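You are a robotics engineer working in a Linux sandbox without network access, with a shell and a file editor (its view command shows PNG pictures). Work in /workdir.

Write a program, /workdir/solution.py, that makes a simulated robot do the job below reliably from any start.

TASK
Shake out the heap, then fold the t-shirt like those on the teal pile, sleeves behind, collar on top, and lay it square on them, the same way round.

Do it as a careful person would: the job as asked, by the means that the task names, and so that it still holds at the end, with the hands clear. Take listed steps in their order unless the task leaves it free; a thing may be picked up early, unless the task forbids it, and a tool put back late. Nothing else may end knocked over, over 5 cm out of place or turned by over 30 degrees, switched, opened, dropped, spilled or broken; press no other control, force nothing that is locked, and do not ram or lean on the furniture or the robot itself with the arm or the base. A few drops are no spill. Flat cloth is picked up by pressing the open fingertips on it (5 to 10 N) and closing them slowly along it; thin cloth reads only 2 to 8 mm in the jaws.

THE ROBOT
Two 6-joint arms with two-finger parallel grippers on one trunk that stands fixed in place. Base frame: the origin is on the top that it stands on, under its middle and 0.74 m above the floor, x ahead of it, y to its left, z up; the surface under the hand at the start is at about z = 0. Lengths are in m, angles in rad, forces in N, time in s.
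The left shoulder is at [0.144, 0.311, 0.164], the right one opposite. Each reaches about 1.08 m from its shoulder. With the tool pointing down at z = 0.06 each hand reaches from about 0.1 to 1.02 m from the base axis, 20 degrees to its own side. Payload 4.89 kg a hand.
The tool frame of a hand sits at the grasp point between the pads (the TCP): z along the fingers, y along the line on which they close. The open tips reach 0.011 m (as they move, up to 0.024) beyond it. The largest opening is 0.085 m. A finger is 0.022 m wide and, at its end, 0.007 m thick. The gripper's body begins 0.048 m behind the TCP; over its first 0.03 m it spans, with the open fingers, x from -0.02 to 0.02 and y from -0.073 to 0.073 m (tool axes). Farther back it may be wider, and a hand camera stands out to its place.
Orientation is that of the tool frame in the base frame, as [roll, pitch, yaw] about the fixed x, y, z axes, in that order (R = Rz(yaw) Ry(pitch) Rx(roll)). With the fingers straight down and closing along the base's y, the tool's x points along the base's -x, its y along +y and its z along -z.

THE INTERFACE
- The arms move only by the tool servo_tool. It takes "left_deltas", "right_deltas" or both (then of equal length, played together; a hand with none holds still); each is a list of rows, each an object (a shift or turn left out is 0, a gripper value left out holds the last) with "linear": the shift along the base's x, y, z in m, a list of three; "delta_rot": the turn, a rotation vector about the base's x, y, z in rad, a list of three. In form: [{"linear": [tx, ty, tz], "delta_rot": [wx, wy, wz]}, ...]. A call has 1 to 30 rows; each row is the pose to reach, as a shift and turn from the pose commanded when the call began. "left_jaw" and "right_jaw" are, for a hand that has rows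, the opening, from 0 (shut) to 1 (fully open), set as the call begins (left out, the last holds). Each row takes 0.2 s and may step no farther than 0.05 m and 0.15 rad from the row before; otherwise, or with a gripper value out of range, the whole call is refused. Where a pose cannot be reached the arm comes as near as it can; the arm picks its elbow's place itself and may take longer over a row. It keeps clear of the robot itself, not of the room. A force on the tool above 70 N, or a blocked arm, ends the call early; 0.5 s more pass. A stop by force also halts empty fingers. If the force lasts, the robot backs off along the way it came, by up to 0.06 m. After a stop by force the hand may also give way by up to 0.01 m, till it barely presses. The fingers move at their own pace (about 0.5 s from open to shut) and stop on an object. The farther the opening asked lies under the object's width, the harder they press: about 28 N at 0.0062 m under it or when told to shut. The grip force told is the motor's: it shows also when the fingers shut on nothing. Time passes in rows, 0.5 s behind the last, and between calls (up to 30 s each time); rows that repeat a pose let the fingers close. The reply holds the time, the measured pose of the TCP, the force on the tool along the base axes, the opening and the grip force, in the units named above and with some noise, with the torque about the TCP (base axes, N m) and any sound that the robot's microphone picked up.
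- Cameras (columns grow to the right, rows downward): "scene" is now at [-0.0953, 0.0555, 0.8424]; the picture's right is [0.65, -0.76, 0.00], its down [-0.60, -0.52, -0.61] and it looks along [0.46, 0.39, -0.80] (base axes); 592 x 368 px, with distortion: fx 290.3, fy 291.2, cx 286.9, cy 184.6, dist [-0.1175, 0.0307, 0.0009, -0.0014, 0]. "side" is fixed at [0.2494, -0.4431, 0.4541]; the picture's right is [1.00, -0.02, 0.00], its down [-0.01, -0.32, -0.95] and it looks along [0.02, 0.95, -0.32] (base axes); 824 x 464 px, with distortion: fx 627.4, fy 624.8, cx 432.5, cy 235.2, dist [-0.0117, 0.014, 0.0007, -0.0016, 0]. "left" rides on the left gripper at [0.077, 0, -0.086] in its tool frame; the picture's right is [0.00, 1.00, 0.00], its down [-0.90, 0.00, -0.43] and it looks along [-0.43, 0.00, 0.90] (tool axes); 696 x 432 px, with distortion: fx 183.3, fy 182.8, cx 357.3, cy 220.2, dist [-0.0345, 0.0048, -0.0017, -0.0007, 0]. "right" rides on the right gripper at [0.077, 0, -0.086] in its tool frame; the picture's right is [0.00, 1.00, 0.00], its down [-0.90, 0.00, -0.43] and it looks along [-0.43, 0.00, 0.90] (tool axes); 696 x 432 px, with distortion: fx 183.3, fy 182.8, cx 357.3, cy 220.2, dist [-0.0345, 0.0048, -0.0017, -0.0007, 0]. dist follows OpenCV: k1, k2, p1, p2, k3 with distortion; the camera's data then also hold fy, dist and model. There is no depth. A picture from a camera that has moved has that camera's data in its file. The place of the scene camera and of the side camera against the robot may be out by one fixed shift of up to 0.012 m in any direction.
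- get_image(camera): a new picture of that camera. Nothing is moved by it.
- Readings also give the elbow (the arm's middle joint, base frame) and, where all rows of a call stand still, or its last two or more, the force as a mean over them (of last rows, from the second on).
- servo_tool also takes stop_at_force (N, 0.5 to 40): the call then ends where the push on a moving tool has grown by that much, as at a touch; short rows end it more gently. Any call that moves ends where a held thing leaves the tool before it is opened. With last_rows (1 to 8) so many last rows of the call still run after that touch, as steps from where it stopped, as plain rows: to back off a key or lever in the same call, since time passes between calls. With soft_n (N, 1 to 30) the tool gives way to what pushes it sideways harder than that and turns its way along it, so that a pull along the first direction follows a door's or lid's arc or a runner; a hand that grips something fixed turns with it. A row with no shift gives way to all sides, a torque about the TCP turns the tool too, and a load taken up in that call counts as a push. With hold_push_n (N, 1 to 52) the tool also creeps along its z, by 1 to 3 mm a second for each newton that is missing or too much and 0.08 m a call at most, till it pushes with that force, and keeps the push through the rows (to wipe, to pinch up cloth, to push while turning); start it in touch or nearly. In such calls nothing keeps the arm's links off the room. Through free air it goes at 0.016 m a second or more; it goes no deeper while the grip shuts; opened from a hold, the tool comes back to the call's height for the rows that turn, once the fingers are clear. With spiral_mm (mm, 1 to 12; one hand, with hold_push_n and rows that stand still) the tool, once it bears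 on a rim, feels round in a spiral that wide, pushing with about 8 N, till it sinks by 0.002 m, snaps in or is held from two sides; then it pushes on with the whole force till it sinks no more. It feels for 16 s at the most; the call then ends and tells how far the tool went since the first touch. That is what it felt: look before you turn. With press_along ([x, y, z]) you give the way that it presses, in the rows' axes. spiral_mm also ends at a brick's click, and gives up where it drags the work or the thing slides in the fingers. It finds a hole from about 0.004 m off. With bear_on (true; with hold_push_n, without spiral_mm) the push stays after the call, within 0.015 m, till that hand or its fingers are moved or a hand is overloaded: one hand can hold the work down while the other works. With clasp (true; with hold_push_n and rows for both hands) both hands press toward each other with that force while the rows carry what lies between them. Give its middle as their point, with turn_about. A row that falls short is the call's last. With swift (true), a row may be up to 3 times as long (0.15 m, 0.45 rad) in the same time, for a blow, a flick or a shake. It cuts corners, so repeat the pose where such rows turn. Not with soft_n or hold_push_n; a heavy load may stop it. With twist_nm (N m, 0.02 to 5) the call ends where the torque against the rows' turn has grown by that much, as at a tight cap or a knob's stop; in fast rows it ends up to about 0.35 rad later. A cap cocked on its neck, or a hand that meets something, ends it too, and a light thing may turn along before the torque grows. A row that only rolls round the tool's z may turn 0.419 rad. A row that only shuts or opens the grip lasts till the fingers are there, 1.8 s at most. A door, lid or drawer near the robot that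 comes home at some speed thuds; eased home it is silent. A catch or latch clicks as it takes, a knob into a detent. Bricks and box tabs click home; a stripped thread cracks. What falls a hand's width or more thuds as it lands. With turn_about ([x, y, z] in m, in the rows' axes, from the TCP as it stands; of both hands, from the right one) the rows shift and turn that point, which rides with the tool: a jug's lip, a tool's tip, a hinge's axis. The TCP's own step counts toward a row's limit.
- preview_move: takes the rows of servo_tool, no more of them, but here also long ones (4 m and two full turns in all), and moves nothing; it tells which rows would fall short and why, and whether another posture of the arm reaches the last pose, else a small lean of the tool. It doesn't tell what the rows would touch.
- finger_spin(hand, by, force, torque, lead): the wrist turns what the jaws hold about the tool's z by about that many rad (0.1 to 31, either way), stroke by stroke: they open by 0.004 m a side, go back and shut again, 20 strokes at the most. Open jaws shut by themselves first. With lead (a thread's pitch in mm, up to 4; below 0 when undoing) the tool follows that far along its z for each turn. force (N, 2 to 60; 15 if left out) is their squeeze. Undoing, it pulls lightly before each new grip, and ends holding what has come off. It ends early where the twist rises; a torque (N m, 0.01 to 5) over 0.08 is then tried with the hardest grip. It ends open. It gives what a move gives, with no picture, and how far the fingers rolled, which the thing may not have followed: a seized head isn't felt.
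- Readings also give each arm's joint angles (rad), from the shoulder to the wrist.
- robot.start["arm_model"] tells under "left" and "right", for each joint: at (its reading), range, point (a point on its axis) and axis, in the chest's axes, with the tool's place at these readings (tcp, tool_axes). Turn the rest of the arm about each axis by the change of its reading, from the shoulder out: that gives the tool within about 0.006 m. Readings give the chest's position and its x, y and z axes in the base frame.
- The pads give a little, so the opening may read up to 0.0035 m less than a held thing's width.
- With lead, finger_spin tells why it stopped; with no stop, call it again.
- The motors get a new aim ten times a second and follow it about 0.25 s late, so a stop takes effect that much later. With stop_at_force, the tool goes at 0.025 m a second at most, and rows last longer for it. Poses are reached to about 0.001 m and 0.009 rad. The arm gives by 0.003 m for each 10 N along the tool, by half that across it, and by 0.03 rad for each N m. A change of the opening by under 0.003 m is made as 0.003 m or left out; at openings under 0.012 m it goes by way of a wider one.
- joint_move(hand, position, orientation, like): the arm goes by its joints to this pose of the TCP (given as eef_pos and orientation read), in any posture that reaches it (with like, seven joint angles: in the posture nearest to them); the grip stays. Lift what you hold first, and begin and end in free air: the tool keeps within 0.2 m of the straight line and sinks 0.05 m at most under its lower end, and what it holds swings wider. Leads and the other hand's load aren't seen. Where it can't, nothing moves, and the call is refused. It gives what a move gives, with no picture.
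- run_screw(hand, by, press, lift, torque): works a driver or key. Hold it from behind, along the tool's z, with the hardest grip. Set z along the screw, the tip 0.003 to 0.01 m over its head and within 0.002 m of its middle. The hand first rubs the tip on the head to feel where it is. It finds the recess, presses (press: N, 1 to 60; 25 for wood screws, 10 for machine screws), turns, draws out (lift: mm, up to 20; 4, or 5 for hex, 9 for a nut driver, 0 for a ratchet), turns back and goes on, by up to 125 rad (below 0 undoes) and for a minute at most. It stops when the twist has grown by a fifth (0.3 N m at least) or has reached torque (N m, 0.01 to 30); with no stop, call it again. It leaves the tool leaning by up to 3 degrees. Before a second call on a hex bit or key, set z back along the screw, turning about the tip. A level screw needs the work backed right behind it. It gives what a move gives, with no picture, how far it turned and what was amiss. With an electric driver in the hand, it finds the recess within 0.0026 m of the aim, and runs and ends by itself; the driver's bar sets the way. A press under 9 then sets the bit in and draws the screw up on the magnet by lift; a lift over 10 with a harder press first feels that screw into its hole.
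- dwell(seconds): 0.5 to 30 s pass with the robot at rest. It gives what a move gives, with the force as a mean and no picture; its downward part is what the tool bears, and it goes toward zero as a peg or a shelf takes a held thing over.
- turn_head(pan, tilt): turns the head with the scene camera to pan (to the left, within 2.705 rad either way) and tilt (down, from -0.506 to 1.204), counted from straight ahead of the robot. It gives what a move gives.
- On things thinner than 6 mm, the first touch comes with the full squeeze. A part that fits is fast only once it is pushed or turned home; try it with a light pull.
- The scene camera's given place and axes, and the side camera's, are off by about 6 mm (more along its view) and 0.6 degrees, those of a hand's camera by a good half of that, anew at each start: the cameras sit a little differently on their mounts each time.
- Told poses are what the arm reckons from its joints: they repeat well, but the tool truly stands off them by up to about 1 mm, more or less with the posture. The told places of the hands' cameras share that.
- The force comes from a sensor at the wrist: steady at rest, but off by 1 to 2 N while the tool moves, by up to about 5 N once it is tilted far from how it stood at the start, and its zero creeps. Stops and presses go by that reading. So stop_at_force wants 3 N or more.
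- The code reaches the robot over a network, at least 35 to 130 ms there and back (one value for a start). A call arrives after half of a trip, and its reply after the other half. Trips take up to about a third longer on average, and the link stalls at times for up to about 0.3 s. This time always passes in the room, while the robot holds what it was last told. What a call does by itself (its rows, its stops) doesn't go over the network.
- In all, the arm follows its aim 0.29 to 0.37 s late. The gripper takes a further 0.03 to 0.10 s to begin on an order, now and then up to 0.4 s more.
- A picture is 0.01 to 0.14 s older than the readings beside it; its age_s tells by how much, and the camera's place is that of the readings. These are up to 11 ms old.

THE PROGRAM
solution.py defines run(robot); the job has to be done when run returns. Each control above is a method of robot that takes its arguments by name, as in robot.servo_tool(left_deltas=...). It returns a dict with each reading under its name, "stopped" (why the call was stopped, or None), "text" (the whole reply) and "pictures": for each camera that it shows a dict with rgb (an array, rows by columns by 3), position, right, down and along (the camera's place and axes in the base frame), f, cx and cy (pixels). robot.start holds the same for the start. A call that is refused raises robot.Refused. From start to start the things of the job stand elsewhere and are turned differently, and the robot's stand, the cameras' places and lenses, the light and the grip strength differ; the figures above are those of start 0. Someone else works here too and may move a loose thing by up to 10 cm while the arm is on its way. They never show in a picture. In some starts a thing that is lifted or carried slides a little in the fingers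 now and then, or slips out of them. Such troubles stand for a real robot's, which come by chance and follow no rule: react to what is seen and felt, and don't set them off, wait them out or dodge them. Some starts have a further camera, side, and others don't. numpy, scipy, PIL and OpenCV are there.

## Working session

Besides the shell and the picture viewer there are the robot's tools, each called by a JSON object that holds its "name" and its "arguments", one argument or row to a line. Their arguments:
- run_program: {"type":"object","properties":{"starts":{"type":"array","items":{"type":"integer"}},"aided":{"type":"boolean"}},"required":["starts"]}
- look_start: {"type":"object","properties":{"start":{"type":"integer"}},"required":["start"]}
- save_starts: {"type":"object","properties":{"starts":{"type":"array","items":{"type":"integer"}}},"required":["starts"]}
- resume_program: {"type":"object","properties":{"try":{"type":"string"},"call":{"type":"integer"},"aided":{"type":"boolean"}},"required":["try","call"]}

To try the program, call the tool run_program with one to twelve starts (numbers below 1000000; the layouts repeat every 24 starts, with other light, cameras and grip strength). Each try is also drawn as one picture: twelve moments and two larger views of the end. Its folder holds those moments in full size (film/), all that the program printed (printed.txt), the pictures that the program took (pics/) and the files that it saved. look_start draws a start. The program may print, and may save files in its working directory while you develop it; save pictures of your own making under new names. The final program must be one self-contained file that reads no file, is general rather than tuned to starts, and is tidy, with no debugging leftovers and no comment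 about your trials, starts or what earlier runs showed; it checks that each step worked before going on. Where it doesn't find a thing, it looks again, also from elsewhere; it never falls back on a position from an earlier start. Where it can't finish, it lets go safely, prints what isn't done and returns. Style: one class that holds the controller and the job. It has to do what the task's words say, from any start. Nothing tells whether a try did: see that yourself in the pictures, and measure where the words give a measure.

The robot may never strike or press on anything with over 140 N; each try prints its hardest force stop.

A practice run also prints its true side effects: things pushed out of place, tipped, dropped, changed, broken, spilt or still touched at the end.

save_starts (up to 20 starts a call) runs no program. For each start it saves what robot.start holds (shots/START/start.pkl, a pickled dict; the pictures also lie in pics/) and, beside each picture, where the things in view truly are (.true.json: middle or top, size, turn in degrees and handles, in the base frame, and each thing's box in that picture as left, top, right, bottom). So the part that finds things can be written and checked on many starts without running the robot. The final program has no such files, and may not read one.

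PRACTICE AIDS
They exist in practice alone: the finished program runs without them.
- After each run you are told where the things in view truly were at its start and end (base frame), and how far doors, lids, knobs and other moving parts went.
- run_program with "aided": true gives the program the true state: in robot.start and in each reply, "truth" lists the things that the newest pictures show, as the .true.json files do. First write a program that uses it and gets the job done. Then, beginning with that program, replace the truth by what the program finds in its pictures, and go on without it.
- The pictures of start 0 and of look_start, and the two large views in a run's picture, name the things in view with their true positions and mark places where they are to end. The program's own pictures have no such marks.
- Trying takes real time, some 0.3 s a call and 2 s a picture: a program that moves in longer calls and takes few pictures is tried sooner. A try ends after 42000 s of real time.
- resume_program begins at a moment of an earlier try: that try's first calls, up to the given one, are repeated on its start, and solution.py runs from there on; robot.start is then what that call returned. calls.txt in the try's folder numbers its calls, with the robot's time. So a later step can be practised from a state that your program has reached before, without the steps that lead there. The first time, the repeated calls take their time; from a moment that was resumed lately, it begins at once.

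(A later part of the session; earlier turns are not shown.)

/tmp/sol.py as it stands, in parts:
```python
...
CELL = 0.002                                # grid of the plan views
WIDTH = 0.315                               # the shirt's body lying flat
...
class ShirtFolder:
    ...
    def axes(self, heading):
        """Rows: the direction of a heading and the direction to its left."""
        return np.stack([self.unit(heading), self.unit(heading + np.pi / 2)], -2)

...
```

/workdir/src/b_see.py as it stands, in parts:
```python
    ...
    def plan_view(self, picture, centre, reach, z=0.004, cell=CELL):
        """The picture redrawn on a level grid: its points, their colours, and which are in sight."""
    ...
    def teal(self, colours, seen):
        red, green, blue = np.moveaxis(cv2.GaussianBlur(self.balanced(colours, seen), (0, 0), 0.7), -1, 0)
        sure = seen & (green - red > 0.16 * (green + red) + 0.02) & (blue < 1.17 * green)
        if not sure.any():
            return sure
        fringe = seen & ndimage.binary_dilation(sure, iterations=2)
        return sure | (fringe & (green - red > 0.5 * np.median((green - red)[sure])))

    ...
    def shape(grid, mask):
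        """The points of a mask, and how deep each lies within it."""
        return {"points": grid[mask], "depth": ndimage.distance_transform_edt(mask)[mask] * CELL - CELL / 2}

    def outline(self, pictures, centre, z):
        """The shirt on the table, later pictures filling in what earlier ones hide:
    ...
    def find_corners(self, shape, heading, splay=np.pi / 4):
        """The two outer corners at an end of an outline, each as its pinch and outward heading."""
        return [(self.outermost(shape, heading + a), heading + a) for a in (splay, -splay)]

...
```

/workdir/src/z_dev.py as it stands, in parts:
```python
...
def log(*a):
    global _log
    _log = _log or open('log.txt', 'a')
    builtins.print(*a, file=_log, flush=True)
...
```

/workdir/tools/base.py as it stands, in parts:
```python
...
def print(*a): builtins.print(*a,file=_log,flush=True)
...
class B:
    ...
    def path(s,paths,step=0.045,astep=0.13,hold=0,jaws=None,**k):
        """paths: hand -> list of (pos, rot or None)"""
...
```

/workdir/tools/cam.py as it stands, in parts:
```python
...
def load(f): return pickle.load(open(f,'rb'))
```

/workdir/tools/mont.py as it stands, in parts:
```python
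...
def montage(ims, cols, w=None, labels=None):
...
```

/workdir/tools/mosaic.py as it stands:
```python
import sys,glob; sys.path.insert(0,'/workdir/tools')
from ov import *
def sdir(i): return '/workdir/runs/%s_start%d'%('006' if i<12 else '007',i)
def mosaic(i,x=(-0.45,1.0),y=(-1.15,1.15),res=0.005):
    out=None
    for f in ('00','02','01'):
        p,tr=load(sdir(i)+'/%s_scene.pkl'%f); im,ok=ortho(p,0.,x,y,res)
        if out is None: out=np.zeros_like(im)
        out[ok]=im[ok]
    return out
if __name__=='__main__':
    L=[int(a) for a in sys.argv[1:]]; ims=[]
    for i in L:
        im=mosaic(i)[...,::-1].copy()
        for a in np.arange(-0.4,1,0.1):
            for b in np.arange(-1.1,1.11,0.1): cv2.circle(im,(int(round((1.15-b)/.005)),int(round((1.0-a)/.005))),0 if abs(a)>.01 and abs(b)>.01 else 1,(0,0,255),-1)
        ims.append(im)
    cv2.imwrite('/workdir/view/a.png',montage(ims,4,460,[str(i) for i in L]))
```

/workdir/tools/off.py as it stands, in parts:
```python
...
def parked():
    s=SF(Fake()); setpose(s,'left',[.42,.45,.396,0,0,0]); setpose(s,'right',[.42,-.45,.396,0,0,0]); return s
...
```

```bash
cd /workdir && sed -n 68,140p src/b_see.py; sed -n 8,45p src/d_plan.py; ls; ls tools; cat tools/seq.py
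```

```text
    @staticmethod
    def balanced(colours, seen):
        """Colours divided by that of the bare table, which is the commonest pale one."""
        sample = colours[seen]
        pale = sample[(np.ptp(sample, axis=1) < 0.3 * sample.max(1)) & (sample[:, 0] > 0.6 * sample[:, 0].mean())]
        return colours / np.maximum(np.median(pale, 0), 1) if len(pale) else colours / 128

    def teal(self, colours, seen):
        red, green, blue = np.moveaxis(cv2.GaussianBlur(self.balanced(colours, seen), (0, 0), 0.7), -1, 0)
        sure = seen & (green - red > 0.16 * (green + red) + 0.02) & (blue < 1.17 * green)
        if not sure.any():
            return sure
        fringe = seen & ndimage.binary_dilation(sure, iterations=2)
        return sure | (fringe & (green - red > 0.5 * np.median((green - red)[sure])))

    def find_table(self, pictures):
        """The table's four sides as (outward normal, offset, whether a wall stands on it)."""
        places, slopes, tints = [], [], []
        for picture in pictures:
            grid, colours, seen = self.plan_view(picture, (0.3, 0), 1.2, 0, 0.005)
            logs = cv2.GaussianBlur(np.log(self.balanced(colours, seen) + 0.06), (0, 0), 1.0)
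            near_cloth = ndimage.binary_dilation(self.teal(colours, seen), iterations=9)
            seen = ndimage.binary_erosion(seen, iterations=5) & ~near_cloth
            slope = np.stack(np.gradient(logs, axis=(0, 1)), -1)
            places.append(grid[seen])
            slopes.append((slope / (np.linalg.norm(slope, axis=(-1, -2), keepdims=True) + 0.01))[seen])
            tints.append((logs[..., 0] - logs[..., 2])[seen])
        places, slopes, tints = (np.concatenate(x) for x in (places, slopes, tints))

        def edges(heading, keep):
            """Strength of long straight edges square to a heading, by offset in 5 mm steps."""
            bins = np.round(places[keep] @ self.unit(heading) / 0.005).astype(int) + 400
            across = slopes[keep] @ self.unit(heading)
            mean = np.array([np.bincount(bins, across[:, k], 800) for k in range(3)])
            mean /= np.bincount(bins, minlength=800) + 40
            return np.linalg.norm(mean - ndimage.median_filter(mean, (1, 15)), axis=0)

        def squareness(heading):
            return sum((edges(heading + k * np.pi / 2, np.s_[::3]) ** 2).sum() for k in (0, 1))

        def abreast(k):
            return np.all([places @ normals[k - j] < max(offsets[k - j], 0.2) for j in (1, 3)], 0)

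        heading = max(np.radians(np.arange(0, 90, 1.5)), key=squareness)
        heading = max(heading + np.radians(np.arange(-1, 1.1, 0.25)), key=squareness)
        normals = [self.unit(heading + k * np.pi / 2) for k in range(4)]
        offsets = np.full(4, 0.5)
        for k in list(range(4)) * 2:
            strength = edges(heading + k * np.pi / 2, abreast(k))[410:]
            peaks = (strength > max(0.2, 0.45 * strength.max())) & (strength == ndimage.maximum_filter(strength, 5))
            offsets[k] = 0.05 + 0.005 * peaks.argmax() if peaks.any() else 1.0
        sides = []
        for k in range(4):
            beyond = abreast(k) & (abs(places @ normals[k] - offsets[k] - 0.14) < 0.11)
            open_side = beyond.sum() > 200 and np.mean(tints[beyond] > 0.2) > 0.35
            sides.append((normals[k], offsets[k], not open_side))
        return sides

    def on_table(self, points):
        """How far points lie inside the table's edges."""
        return np.min([offset - points[..., :2] @ normal for normal, offset, _ in self.table], 0)

    def blobs(self, grid, mask, least):
        """The patches of a mask that cover at least that area, largest first."""
        labels, count = ndimage.label(mask)
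        areas = np.bincount(labels.ravel())[1:] * (grid[1, 0, 0] - grid[0, 0, 0]) ** 2
        return [labels == k + 1 for k in np.argsort(-areas) if areas[k] >= least]

    @staticmethod
    def hull(mask):
        corners = cv2.convexHull(cv2.findNonZero(mask.astype("u1")))
        return cv2.fillConvexPoly(np.zeros(mask.shape, "u1"), corners, 1) > 0
        outer one lower by roll. On the way the hand turns by turn, and should lean by tilt toward
        a heading that turns with it. A way begins above the pinch and ends drawn back, or slid
        along, and lifted."""
        turn, tilt = (np.broadcast_to(x, len(tips)) for x in (turn, tilt))
        azimuth = self.angle(tips[0, :2] - SHOULDER[:2] * [1, SIDE[hand]]) + 0.3 * SIDE[hand]
        ways, costs, axes = [], [], []
        for outward, cost in grips:
            for yaw in outward + np.pi * np.arange(-4.5, 5):
                if abs(yaw + turn[[0, -1]] - azimuth).max() < 3.5:
                    lean = tilt[:, None] * self.unit(toward + turn) + roll * self.unit(outward + turn)
                    ways.append(np.c_[tips, yaw + turn, lean])
                    costs.append(cost + 0.03 * abs(yaw - azimuth))
                    axes.append(self.axes(outward))
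        ways, axes = np.array(ways), np.array(axes)
        leans = self.ring((0.2, 0.42, 0.68, 0.95), 8)
        poses = np.repeat(ways[:, :, None], len(leans), 2)
        poses[..., 4:] += leans
        at_pinch = np.array([(roll + more, pitch) for pitch in np.linspace(-0.625, 0.625, 11) for more in (-0.08, 0, 0.1)])
        poses[:, 0, :, 4:] = at_pinch @ axes
        poses[:, 0, :, 2] += 0.011 * abs(at_pinch[:, 1]) + 0.03 * np.maximum(abs(at_pinch[:, 0]) - 0.06, 0)
        offsets = poses[..., 4:] - ways[:, :, None, 4:]
        cost = np.r_[2.0, [0.3] * (len(tips) - 2), 2.5][:, None] * (offsets ** 2).sum(-1)
        cost[:, 0] += np.array(costs)[:, None] + 40 * (at_pinch[:, 0] - roll) ** 2
        back = poses[:, -1:].copy()
        fingers = self.frame(back)[1][..., 2]
        back[..., :3] += -0.04 * fingers if slide is None else slide + np.arccos(-fingers[..., 2:].clip(-1)) * [0, 0, 0.016]
        ends = [0, *range(len(tips)), -1, -1]
        return self.choices(hand, np.concatenate([poses[:, :1] + 1.5 * HOVER, poses, back, back + HOVER], 1), offsets[:, ends],
                            np.pad(cost, ((0, 0), (1, 2), (0, 0))), np.r_[20, [1.5] * (len(tips) - 1), 40, 3])

    def choices(self, hand, poses, offsets, cost, stiffness):
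        """Poses by way, waypoint and lean, with what each costs and what each change of lean costs."""
        slack, spheres = self.slack(hand, poses)
        square = ((offsets[:, 1:, :, None] - offsets[:, :-1, None]) ** 2).sum(-1)
        change = square * np.reshape(stiffness, (-1, 1, 1)) + 30 * np.maximum(square - 0.3, 0)
        return {"poses": poses, "spheres": spheres.astype("f4"), "cost": cost + self.strain(slack), "change": change}

    def ease(self, paths):
old
pics
runs
shots
solution.py
src
start0
tools
view
allplans.sh
base.py
br.py
bundle.py
calib.py
calib2.py
calib3.py
cam.py
down.py
e1.py
e25.py
e25b.py
ed.py
exp1.py
exp2.py
exp3.py
exp_head.py
fin.py
grid.py
hang.py
hemtest.py
kin.py
last.sh
layouts.pkl
leans.py
lim.py
lim2.py
mk.sh
mock.py
mont.py
mosaic.py
off.py
ov.py
places.py
plans.py
posture.py
py
res.py
seq.py
show.py
sides.py
sleeves.py
stackplan.py
t1.py
tables.pkl
tr.py
truth.py
v.py
zoom.py
"""seq.py run starts [W] [C]: every look picture that a pinch was planned from, with the true corners (hem red, cuffs blue, neck white)"""
from off import *
import os,re
s=parked(); W=int(sys.argv[3]) if len(sys.argv)>3 else 300; C=int(sys.argv[4]) if len(sys.argv)>4 else 6; ims=[];lab=[]; R=0.33
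for n in sys.argv[2].split(','):
    d='/workdir/runs/%s_start%s'%(sys.argv[1],n); T=[eval(l[6:]) for l in open(d+'/log.txt') if l.startswith('TRUTH')]
    fs=sorted(glob.glob(d+'/*.pkl'),key=lambda f:int(os.path.basename(f).split('_')[0])); fs=[f for f in fs if re.search('_look|downle|downri',f)]
    for k,f in enumerate(fs):
        p=load(f)[0]
        if not ('marks' in p or f==fs[-1]) or not re.search(os.environ.get('M','.'),f): continue
        c=p['position'][:2]; t=[x for x in (T[k] if len(T)==len(fs) else []) if 'snow' in x['name']]
        if t: c=np.array(t[0]['centre'][:2])
        g,col,seen=s.plan_view(p,c,R,0.004,2*R/W); m=s.teal(col,seen); im=np.ascontiguousarray(np.clip(col*150/np.median(col[m][:,1]) if m.any() else col,0,255).astype('u1')[::-1,::-1,::-1])
        px=lambda q:(int((c[1]+R-q[1])*W/2/R),int((c[0]+R-q[0])*W/2/R))
        for j,q in p.get('marks',[]):
            if not j: cv2.drawMarker(im,px(q),(255,0,255),0,10,2)
        if t:
            for q,cc in zip(t[0]['own_corners']+[t[0]['neck']],[(0,0,255)]*2+[(255,0,0)]*2+[(0,255,255)]): cv2.circle(im,px(q),3,cc,1)
        cv2.putText(im,'c %.2f %.2f'%tuple(c),(2,W-4),0,0.4,(0,0,255)); ims.append(im); lab.append(n+' '+os.path.basename(f)[:9])
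cv2.imwrite('/workdir/view/'+os.environ.get('O','a')+'.png',montage(ims,C,W,lab))
```

```bash
cd /workdir && ls runs 2>/dev/null | tail -5; find . -maxdepth 2 -name '*039*' | head -20
```

```text
039_start1120
039_start1121
039_start1122
039_start1125
039_start1127
./shots/2039
./runs/039_start1120
./runs/039_start1121
./runs/039_start1110
./runs/039_start1104
./runs/039_start1125
./runs/039_start1114
./runs/039_start1113
./runs/039_start1122
./runs/039_start1127
./runs/039_start1107
./runs/039_start1117
./runs/039_start1112
./old/src039
```

```bash
cd /workdir && tools/py tools/seq.py 039 1112,1113 250 8 && O=b tools/py tools/seq.py 039 1120,1122,1125 250 8; cat tools/off.py; cat tools/hemtest.py; cat tools/mk.sh; cat tools/ed.py
```

```text
import sys,glob,pickle,time; sys.path.insert(0,'/workdir/tools')
import numpy as np, cv2
from mosaic import sdir, load, mosaic, montage
np.set_printoptions(precision=3,suppress=True,linewidth=200)
NS={}; exec(compile(''.join(open(f).read() for f in sorted(glob.glob('/workdir/src/[a-y]_*.py'))),'sol','exec'),NS); SF=NS['ShirtFolder']
from scipy.spatial.transform import Rotation
def setpose(s,h,pose):
    pose=np.array(pose,float); P,R=s.frame(pose); q,_=s.arm(h,pose)
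    s.state[h+'_eef_pos']=P.tolist(); s.state[h+'_orientation']=Rotation.from_matrix(R).as_euler('xyz').tolist()
    s.state[h+'_joint angles']=[float(q['q1']),0,0,0,0,0,float(q['q6'])]
class Fake:
    def __init__(s): s.start={}; s.next=None
    def get_image(s,camera): return {'pictures':{camera:s.next}}
def parked():
    s=SF(Fake()); setpose(s,'left',[.42,.45,.396,0,0,0]); setpose(s,'right',[.42,-.45,.396,0,0,0]); return s
def pic(s,f,cam): s.robot.next=load(f)[0]; return s.picture(cam)
def survey(s,i): return [pic(s,sdir(i)+'/%s.pkl'%f,f[3:]) for f in ('00_scene','01_scene','02_scene','03_left','04_right')]
from off import *
import os
L=pickle.load(open('/workdir/tools/layouts.pkl','rb')); ims=[]; lab=[]
for f in sorted(sum([glob.glob('/workdir/runs/'+g) for g in sys.argv[1:]],[])):
    i=int(f.split('start')[1].split('/')[0])%24; s=parked(); s.table=L[i]['table']; s.pile=L[i]['pile']; p=load(f)[0]
    if 'screens' not in p: s.robot.next=p; setpose(s,'left',[.42,.8,.9,0,0,0]); setpose(s,'right',[.42,-.8,.9,0,0,0]); p=s.picture('left')
    sh=s.outline(p,p['position'][:2],0.5)
    if not sh: continue
    h,k=s.find_hem(sh,0.0); c=sh['points'].mean(0); R=0.33; W=260
    g,col,seen=s.plan_view(p,c,R,0.004,2*R/W); im=np.ascontiguousarray(np.clip(col*1.5,0,255).astype('u1')[::-1,::-1,::-1])
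    px=lambda q:(int((c[1]+R-q[1])*W/2/R),int((c[0]+R-q[0])*W/2/R))
    for sg in (1,-1): cv2.drawMarker(im,px(s.outermost(sh,h+sg*np.pi/4)),(0,0,255),0,8)
    ims.append(im); lab.append('%s k%.2f p%.1f c%.2f L%.2f'%(f.split('start')[1].split('/')[0],k,sh['print']*1000,sh['cut'],np.ptp(sh['points']@s.unit(h))))
cv2.imwrite('/workdir/view/a.png',montage(ims,7,260,lab))
export OMP_NUM_THREADS=1 OPENBLAS_NUM_THREADS=1; cd /workdir
a=(); b=(); i=0; for s in "$@"; do if ((i++%2)); then a+=($s); else b+=($s); fi; done
tools/py tools/mock.py ${a[@]} & tools/py tools/mock.py ${b[@]}; wait
for s in "$@"; do echo == $s $(grep -E "PLACE" /tmp/mock_start$s/log.txt | sed 's/np.float64//;s/array//')  $(grep -E "PLAN [a-z]" /tmp/mock_start$s/log.txt | awk '{print $4}');  grep -E "NEG|FAIL" /tmp/mock_start$s/log.txt | cut -c1-200; done
def sub(f,a,b):
    f='/workdir/src/'+f; t=open(f).read(); assert t.count(a)==1,(f,a,t.count(a)); open(f,'w').write(t.replace(a,b))
def cut(f,start,end,new):
    f='/workdir/src/'+f; t=open(f).read(); i=t.index(start); j=t.index(end,i) if end else len(t); open(f,'w').write(t[:i]+new+t[j:])
```

View /workdir/view/a.png

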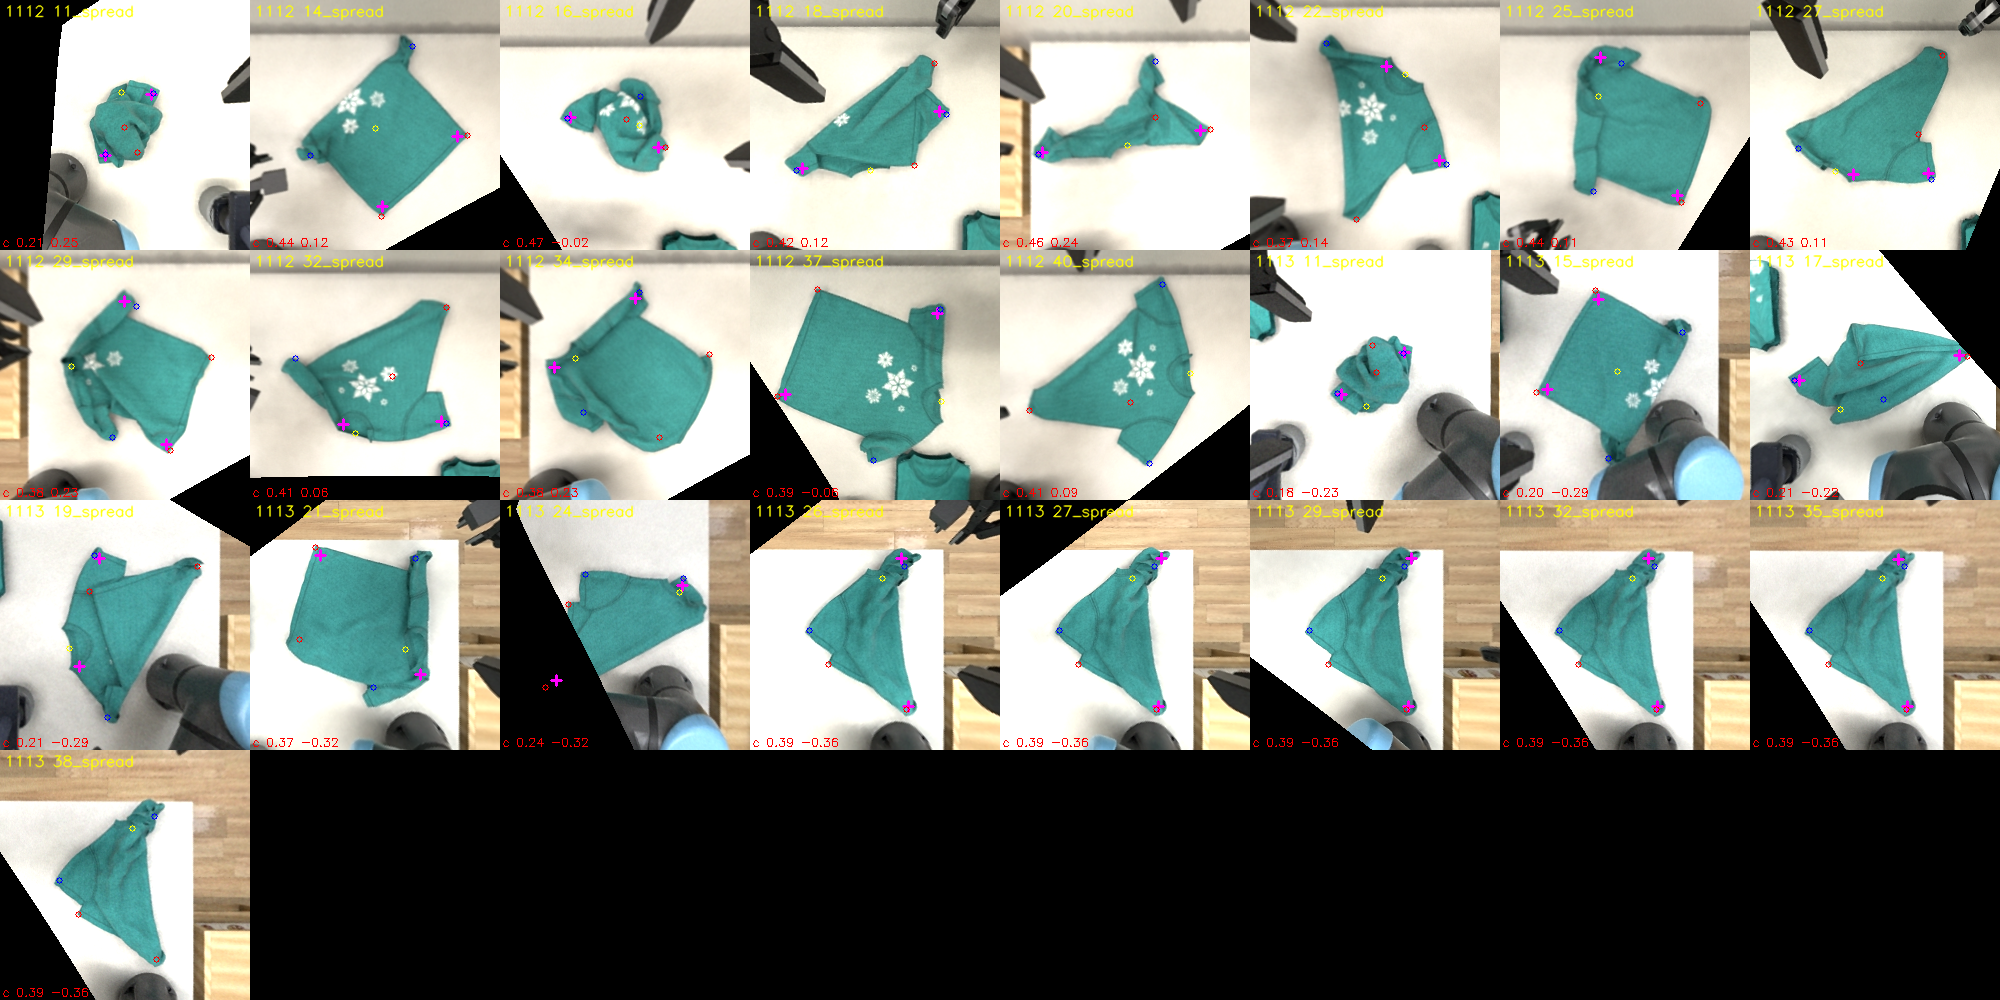

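View /workdir/view/b.png

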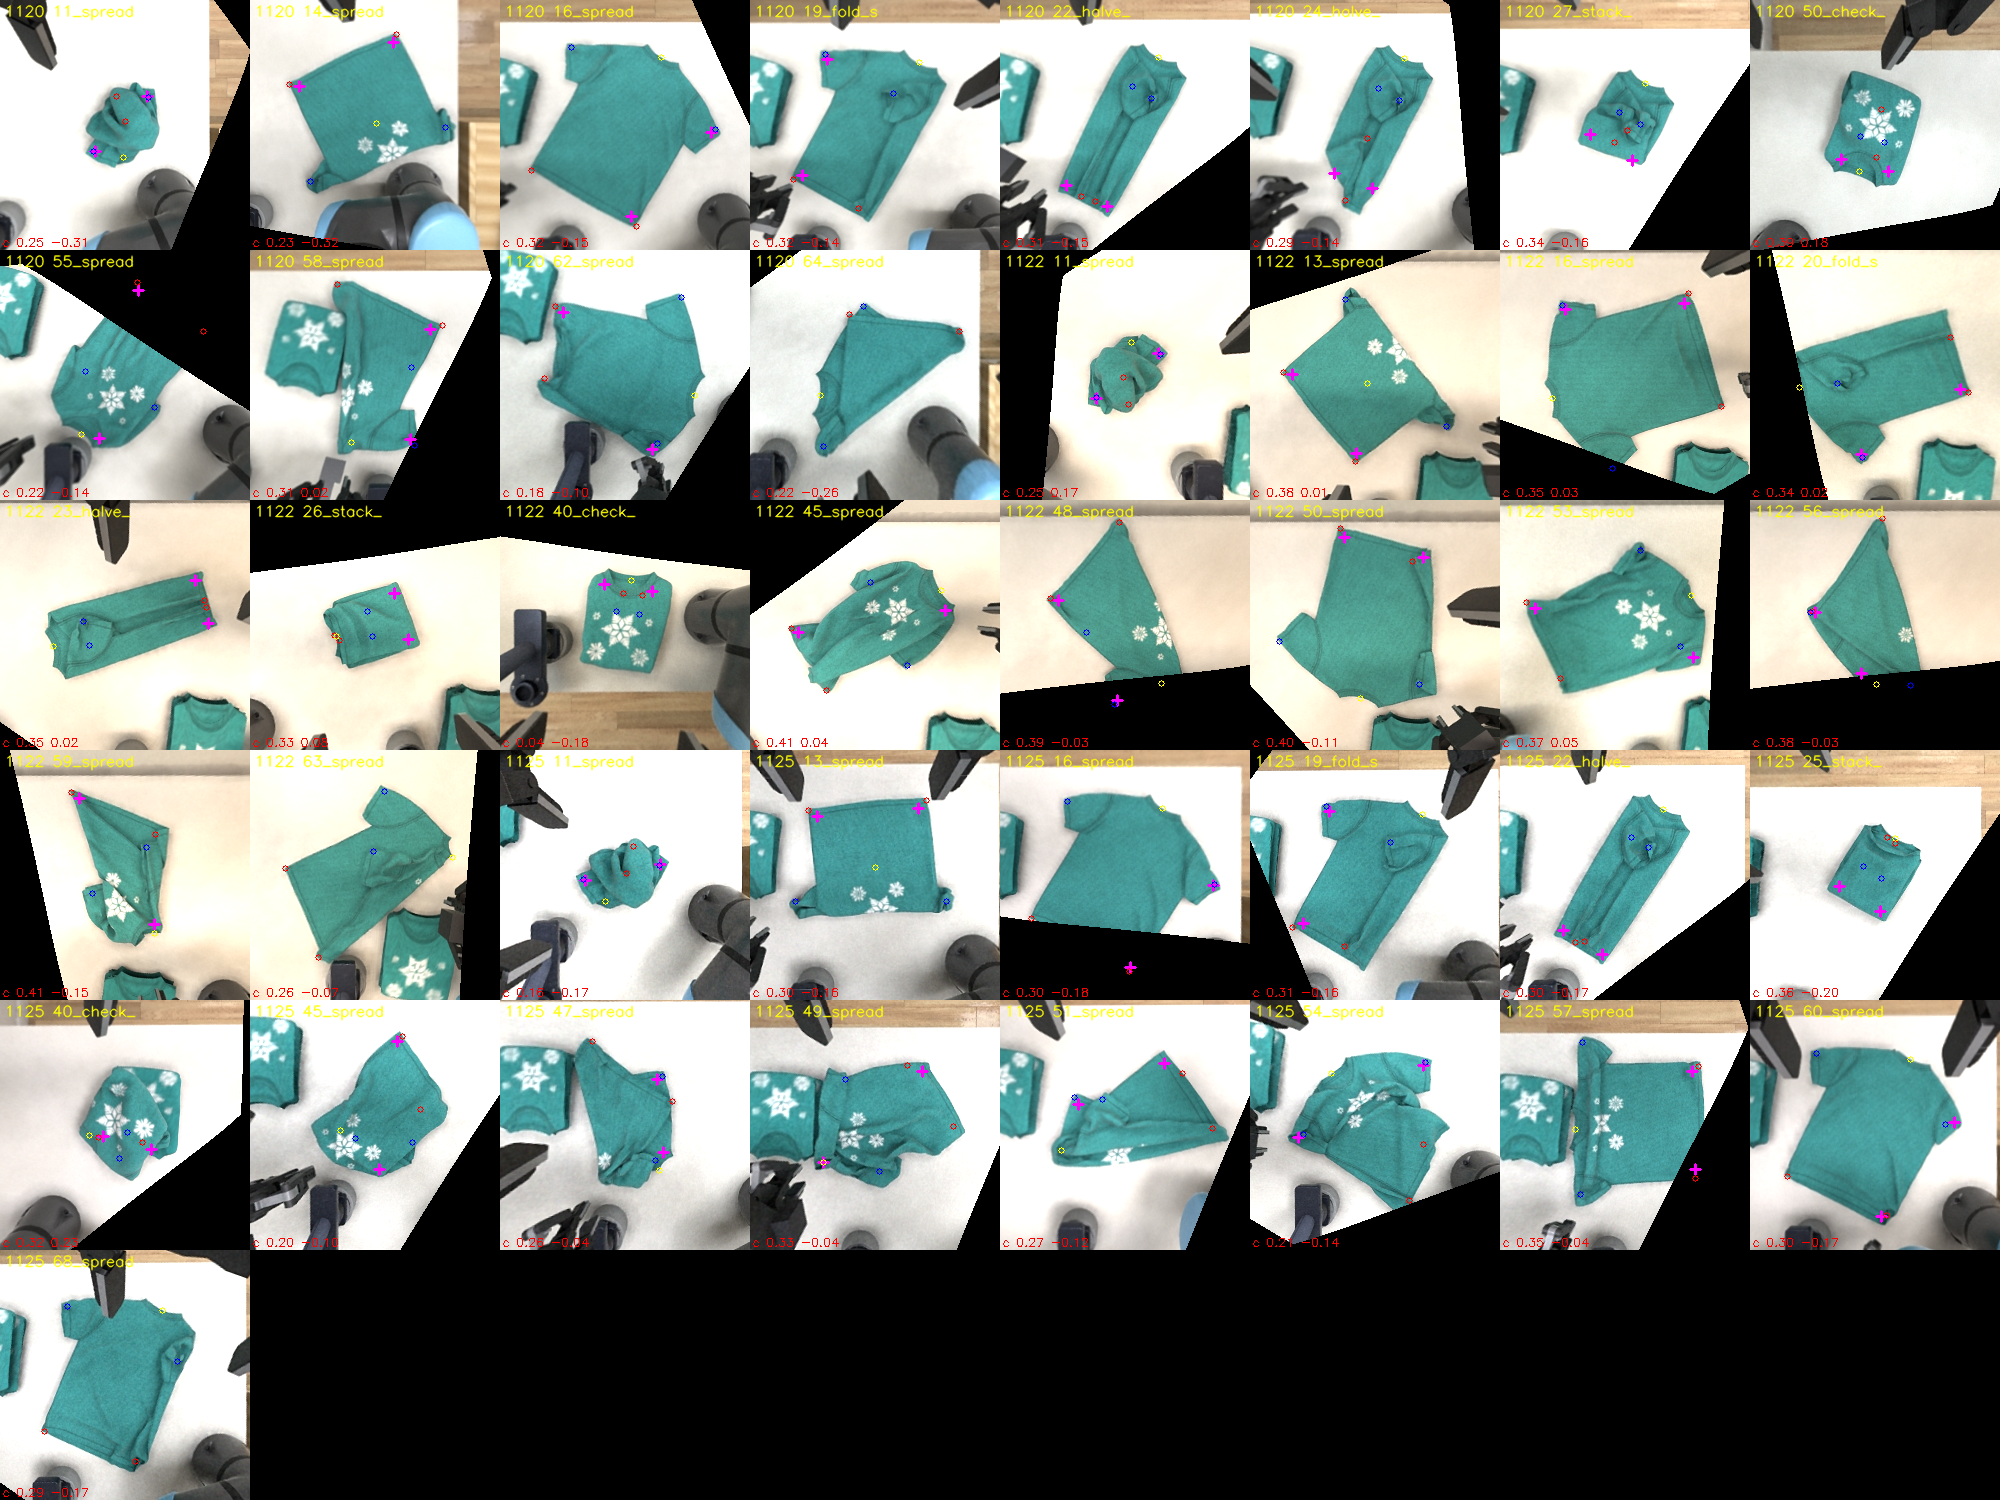

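```bash
cd /workdir && cat > tools/mkset.py <<'E'
from off import *
import os,re
out=[]
for d in sorted(glob.glob('/workdir/runs/03[489]_start*'))+sorted(glob.glob('/workdir/runs/04[0-9]_start*')):
    if not os.path.exists(d+'/log.txt'): continue
    T=[eval(l[6:]) for l in open(d+'/log.txt') if l.startswith('TRUTH')]
    fs=sorted(glob.glob(d+'/*.pkl'),key=lambda f:int(os.path.basename(f).split('_')[0])); fs=[f for f in fs if re.search('_look|downle|downri',f)]
    sts=sorted(glob.glob(d+'/*.st'))
    if len(T)!=len(fs) or not sts: print('skip',d,len(T),len(fs)); continue
    s=parked(); st=pickle.load(open(sts[2],'rb')); s.__dict__.update(st); group=[]
    for k,f in enumerate(fs):
        if 'spread_out_look' not in f: group=[]; continue
        p=load(f)[0]; group.append(p)
        if 'marks' in p or f==fs[-1]:
            t=[x for x in T[k] if 'snow' in x['name']]
            if t:
                sh=s.outline(group[-3:],np.array(t[0]['centre'][:2]),0.004)
                if sh:
                    c=sh['points'].mean(0); R=0.33; W=220; im=np.zeros((W,W,3),'u1')
                    for q in group[-3:][::-1]:
                        g,col,seen=s.plan_view(q,c,R,0.004,2*R/W); col,seen=col[:W,:W],seen[:W,:W]; m=s.teal(col,seen)
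                        if m.any(): im[seen]=np.clip(col*150/np.median(col[m][:,1]),0,255).astype('u1')[seen]
                    out.append(dict(name=d[-13:-10]+' '+d[-4:]+' '+os.path.basename(f)[:2],shape={k:(v.astype('f4') if hasattr(v,'astype') else v) for k,v in sh.items()},corners=np.array(t[0]['own_corners'])[:,:2],neck=np.array(t[0]['neck'][:2]),c=c,im=np.ascontiguousarray(im[::-1,::-1,::-1])))
            group=[]
pickle.dump(out,open('/workdir/tools/set.pkl','wb')); print(len(out))
E
tools/py tools/mkset.py
```

```text
skip /workdir/runs/034_start1054 20 20
skip /workdir/runs/034_start1056 21 21
skip /workdir/runs/034_start1059 19 19
skip /workdir/runs/034_start1060 14 14
skip /workdir/runs/034_start1063 21 21
skip /workdir/runs/034_start1064 20 20
skip /workdir/runs/034_start1065 20 20
skip /workdir/runs/034_start1067 13 13
skip /workdir/runs/034_start1068 22 22
skip /workdir/runs/034_start1071 14 14
skip /workdir/runs/034_start1075 21 21
skip /workdir/runs/034_start1076 20 20
144
```

```bash
cd /workdir && cat > tools/hs.py <<'E'
from off import *
from scipy import ndimage
D=pickle.load(open('/workdir/tools/set.pkl','rb')); s=parked(); CELL=0.002; WIDTH=0.315
def peaks(shape):
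    def likeness(heading):
        local = shape["points"] @ s.axes(heading).T
        band = local[local[:, 0] > np.percentile(local[:, 0], 99) - 0.14, 1]
        inside = abs(band - np.median(band)) < WIDTH / 2
        return inside.sum() / (0.143 * WIDTH / CELL ** 2 + (~inside).sum())
    headings = np.arange(-np.pi, np.pi, 0.04)
    scores = np.array([likeness(heading) for heading in headings])
    pk = scores == ndimage.maximum_filter1d(scores, 15, mode="wrap")
    return sorted(zip(scores[pk],headings[pk]))[::-1]
ims=[];lab=[]
for e in D:
    sh=e['shape']; A=len(sh['points'])*CELL**2
    if A<0.045: continue
    pk=peaks(sh)[:3]; res=[]
    im=e['im'].copy(); c=e['c']; R=.33; W=220; px=lambda q:(int((c[1]+R-q[1])*W/2/R),int((c[0]+R-q[0])*W/2/R))
    for j,(k,h) in enumerate(pk):
        pts=np.array([p for p,_ in s.find_corners(sh,h)]); err=min(np.linalg.norm(pts-e['corners'][:2],axis=1).max(),np.linalg.norm(pts[::-1]-e['corners'][:2],axis=1).max())
        res.append('%.2f%s'%(k,'*' if err<0.06 else ' '))
        if j==0:
            for p in pts: cv2.drawMarker(im,px(p),(255,0,255),0,10,2)
    for q,cc in zip(list(e['corners'])+[e['neck']],[(0,0,255)]*2+[(255,0,0)]*2+[(0,255,255)]): cv2.circle(im,px(q),3,cc,1)
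    print(e['name'],'A %.3f'%A,'pr %.4f'%sh['print'],*res)
    if not (pk[0][0]>0.965 and '*' in res[0] and pk[1][0]<0.9): cv2.putText(im,' '.join(res),(2,W-4),0,0.45,(0,0,255)); ims.append(im); lab.append(e['name'][4:]+' A%.3f'%A)
print(len(ims))
cv2.imwrite('/workdir/view/a.png',montage(ims[:54],9,220,lab[:54])); cv2.imwrite('/workdir/view/b.png',montage(ims[54:],9,220,lab[54:]))
E
tools/py tools/hs.py | awk '{printf "%s | ", $0; if (NR%3==0) print ""}'
```

```text
038 1081 14 A 0.098 pr 0.0022 0.99* 0.92  0.85  | 038 1081 17 A 0.141 pr 0.0001 0.99* 0.88  0.87  | 038 1082 14 A 0.097 pr 0.0023 0.99* 0.90  0.85  | 
038 1082 17 A 0.138 pr 0.0001 1.00* 0.89  0.86  | 038 1084 13 A 0.101 pr 0.0020 0.99* 0.90  0.85  | 038 1084 15 A 0.140 pr 0.0001 1.00* 0.88  0.88  | 
038 1085 13 A 0.101 pr 0.0021 0.99* 0.94  0.82  | 038 1085 15 A 0.139 pr 0.0001 1.00* 0.89  0.88  | 038 1087 14 A 0.100 pr 0.0023 0.99* 0.94  0.86  | 
038 1087 17 A 0.146 pr 0.0002 1.00* 0.88  0.87  | 038 1089 13 A 0.097 pr 0.0024 0.99* 0.92  0.85  | 038 1089 15 A 0.143 pr 0.0001 1.00* 0.88  0.87  | 
038 1091 14 A 0.098 pr 0.0022 0.99* 0.92  0.85  | 038 1091 17 A 0.137 pr 0.0001 0.99* 0.88  0.87  | 038 1092 13 A 0.098 pr 0.0022 0.99* 0.93  0.83  | 
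038 1092 15 A 0.137 pr 0.0001 0.99* 0.89  0.86  | 038 1093 13 A 0.097 pr 0.0023 0.99* 0.93  0.85  | 038 1093 15 A 0.143 pr 0.0002 1.00* 0.88  0.87  | 
038 1094 14 A 0.100 pr 0.0021 0.99* 0.96  0.84  | 038 1094 17 A 0.147 pr 0.0001 1.01* 0.88  0.87  | 038 1095 13 A 0.101 pr 0.0026 0.99* 0.93  0.87  | 
038 1095 16 A 0.138 pr 0.0001 1.00* 0.90  0.88  | 038 1102 14 A 0.099 pr 0.0022 0.99* 0.93  0.85  | 038 1102 17 A 0.145 pr 0.0001 0.99* 0.88  0.87  | 
039 1104 15 A 0.055 pr 0.0013 0.77  0.75  0.65  | 039 1104 18 A 0.100 pr 0.0001 0.85  0.82  0.81  | 039 1104 20 A 0.123 pr 0.0053 0.98* 0.88  0.85  | 
039 1104 22 A 0.076 pr 0.0016 0.85  0.83  0.66  | 039 1104 25 A 0.055 pr 0.0005 0.79  0.77  | 039 1104 27 A 0.074 pr 0.0003 0.85  0.85  0.71  | 
039 1104 29 A 0.049 pr 0.0020 0.74  0.74  0.64  | 039 1104 31 A 0.070 pr 0.0037 0.83  0.74  0.73  | 039 1104 33 A 0.097 pr 0.0004 0.98* 0.86  0.85  | 
039 1104 36 A 0.139 pr 0.0051 1.00* 0.88  0.86  | 039 1104 39 A 0.137 pr 0.0000 0.99* 0.91  0.86  | 039 1110 16 A 0.075 pr 0.0009 0.87  0.85* 0.76  | 
039 1110 19 A 0.058 pr 0.0013 0.92  0.78  0.75* | 039 1110 24 A 0.049 pr 0.0010 0.67* 0.67  0.53  | 039 1110 28 A 0.047 pr 0.0004 0.77  0.75  | 
039 1110 31 A 0.105 pr 0.0001 0.86  0.83  0.82  | 039 1110 33 A 0.113 pr 0.0043 0.97* 0.90  0.88  | 039 1110 35 A 0.132 pr 0.0001 0.99* 0.90  0.82  | 
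039 1110 37 A 0.124 pr 0.0052 0.99* 0.88  0.81  | 039 1110 39 A 0.137 pr 0.0001 1.00* 0.84  0.82  | 039 1110 41 A 0.106 pr 0.0001 0.86  0.81  0.81  | 
039 1110 44 A 0.114 pr 0.0047 0.91* 0.90  0.89  | 039 1110 46 A 0.112 pr 0.0001 0.99* 0.94  0.93  | 039 1112 14 A 0.097 pr 0.0021 0.99* 0.92  0.86  | 
039 1112 18 A 0.067 pr 0.0001 0.79  0.78  0.78  | 039 1112 20 A 0.047 pr 0.0001 0.61  0.56  0.55  | 039 1112 22 A 0.084 pr 0.0043 0.86  0.78  0.78  | 
039 1112 25 A 0.108 pr 0.0001 0.92* 0.90  0.88  | 039 1112 27 A 0.086 pr 0.0001 0.84  0.82  0.72  | 039 1112 29 A 0.096 pr 0.0028 0.89  0.86* 0.85  | 
039 1112 32 A 0.096 pr 0.0049 0.86  0.83  0.80  | 039 1112 34 A 0.113 pr 0.0001 0.90  0.89* 0.85  | 039 1112 37 A 0.136 pr 0.0050 0.99* 0.87  0.82  | 
039 1112 40 A 0.107 pr 0.0050 0.85  0.81  0.80  | 039 1113 15 A 0.097 pr 0.0022 0.99* 0.88  0.85  | 039 1113 17 A 0.072 pr 0.0002 0.86  0.83  0.81  | 
039 1113 19 A 0.087 pr 0.0001 0.85  0.80  0.78  | 039 1113 21 A 0.116 pr 0.0001 0.97* 0.89  0.88  | 039 1113 24 A 0.080 pr 0.0001 0.91  0.86  0.73  | 
039 1113 26 A 0.065 pr 0.0001 0.83  0.80  0.66  | 039 1113 27 A 0.066 pr 0.0001 0.83  0.81  0.65  | 039 1113 29 A 0.065 pr 0.0001 0.83  0.80  0.66  | 
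039 1113 32 A 0.064 pr 0.0001 0.83  0.80  0.70  | 039 1113 35 A 0.064 pr 0.0001 0.83  0.80  0.69  | 039 1113 38 A 0.064 pr 0.0001 0.83  0.81  0.71  | 
039 1114 14 A 0.098 pr 0.0020 0.99* 0.93  0.84  | 039 1114 17 A 0.142 pr 0.0001 1.00* 0.87  0.87  | 039 1114 21 A 0.142 pr 0.0001 0.99* 0.86  0.86  | 
039 1117 13 A 0.098 pr 0.0024 0.99* 0.91  0.87  | 039 1117 15 A 0.142 pr 0.0002 1.00* 0.88  0.87  | 039 1120 14 A 0.100 pr 0.0027 0.99* 0.93  0.87  | 
039 1120 16 A 0.143 pr 0.0001 1.01* 0.88  0.88  | 039 1120 55 A 0.100 pr 0.0051 0.80  0.79  0.78* | 039 1120 58 A 0.080 pr 0.0013 0.75* 0.74  0.62  | 
039 1120 62 A 0.124 pr 0.0002 0.86  0.86* 0.86  | 039 1120 64 A 0.079 pr 0.0001 0.86* 0.83  0.73  | 039 1121 14 A 0.097 pr 0.0022 0.99* 0.92  0.84  | 
039 1121 17 A 0.144 pr 0.0001 1.00* 0.87  0.86  | 039 1121 33 A 0.062 pr 0.0008 0.88  0.83  0.81  | 039 1121 35 A 0.076 pr 0.0002 0.87  0.85  0.72  | 
039 1121 37 A 0.095 pr 0.0001 0.99* 0.82  0.81  | 039 1121 39 A 0.143 pr 0.0001 0.99* 0.89  0.89  | 039 1121 41 A 0.149 pr 0.0048 0.99* 0.87  0.86  | 
039 1121 44 A 0.148 pr 0.0001 0.99* 0.87  0.87  | 039 1122 13 A 0.098 pr 0.0019 0.99* 0.91  0.85  | 039 1122 16 A 0.146 pr 0.0001 1.00* 0.88  0.87  | 
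039 1122 45 A 0.084 pr 0.0041 0.77  0.77  0.76  | 039 1122 48 A 0.089 pr 0.0013 0.84* 0.73  0.69  | 039 1122 50 A 0.134 pr 0.0001 0.89* 0.87  0.85  | 
039 1122 53 A 0.116 pr 0.0049 0.89  0.84* 0.77  | 039 1122 56 A 0.077 pr 0.0002 0.85  0.85* 0.74  | 039 1122 59 A 0.067 pr 0.0043 0.92  0.76* 0.75  | 
039 1122 63 A 0.099 pr 0.0002 0.82* 0.76  0.74  | 039 1125 13 A 0.097 pr 0.0022 0.99* 0.92  0.86  | 039 1125 16 A 0.144 pr 0.0001 1.00* 0.88  0.87  | 
039 1125 45 A 0.078 pr 0.0050 0.89  0.86  0.82* | 039 1125 47 A 0.065 pr 0.0001 0.87  0.83  0.79  | 039 1125 49 A 0.085 pr 0.0040 0.91  0.89  0.86  | 
039 1125 51 A 0.080 pr 0.0003 0.83  0.79  0.74  | 039 1125 54 A 0.107 pr 0.0032 0.88  0.85  0.82  | 039 1125 57 A 0.114 pr 0.0032 0.98* 0.85  0.83  | 
039 1125 60 A 0.138 pr 0.0001 0.99* 0.88  0.87  | 039 1125 68 A 0.123 pr 0.0001 0.91* 0.90  0.75  | 039 1127 14 A 0.094 pr 0.0010 0.99* 0.92  0.78  | 
039 1127 17 A 0.116 pr 0.0001 1.00* 0.81  0.80  | 039 1127 19 A 0.062 pr 0.0002 0.90* 0.86  | 039 1127 23 A 0.081 pr 0.0001 0.83  0.75  0.74  | 
039 1127 25 A 0.126 pr 0.0002 0.96* 0.88  0.87  | 039 1127 28 A 0.109 pr 0.0043 1.00* 0.91  0.91  | 039 1127 30 A 0.122 pr 0.0001 0.97* 0.95  0.82  | 
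039 1127 33 A 0.111 pr 0.0037 0.99* 0.88  0.84  | 039 1127 35 A 0.106 pr 0.0051 0.86  0.83  0.81  | 81 | 
```

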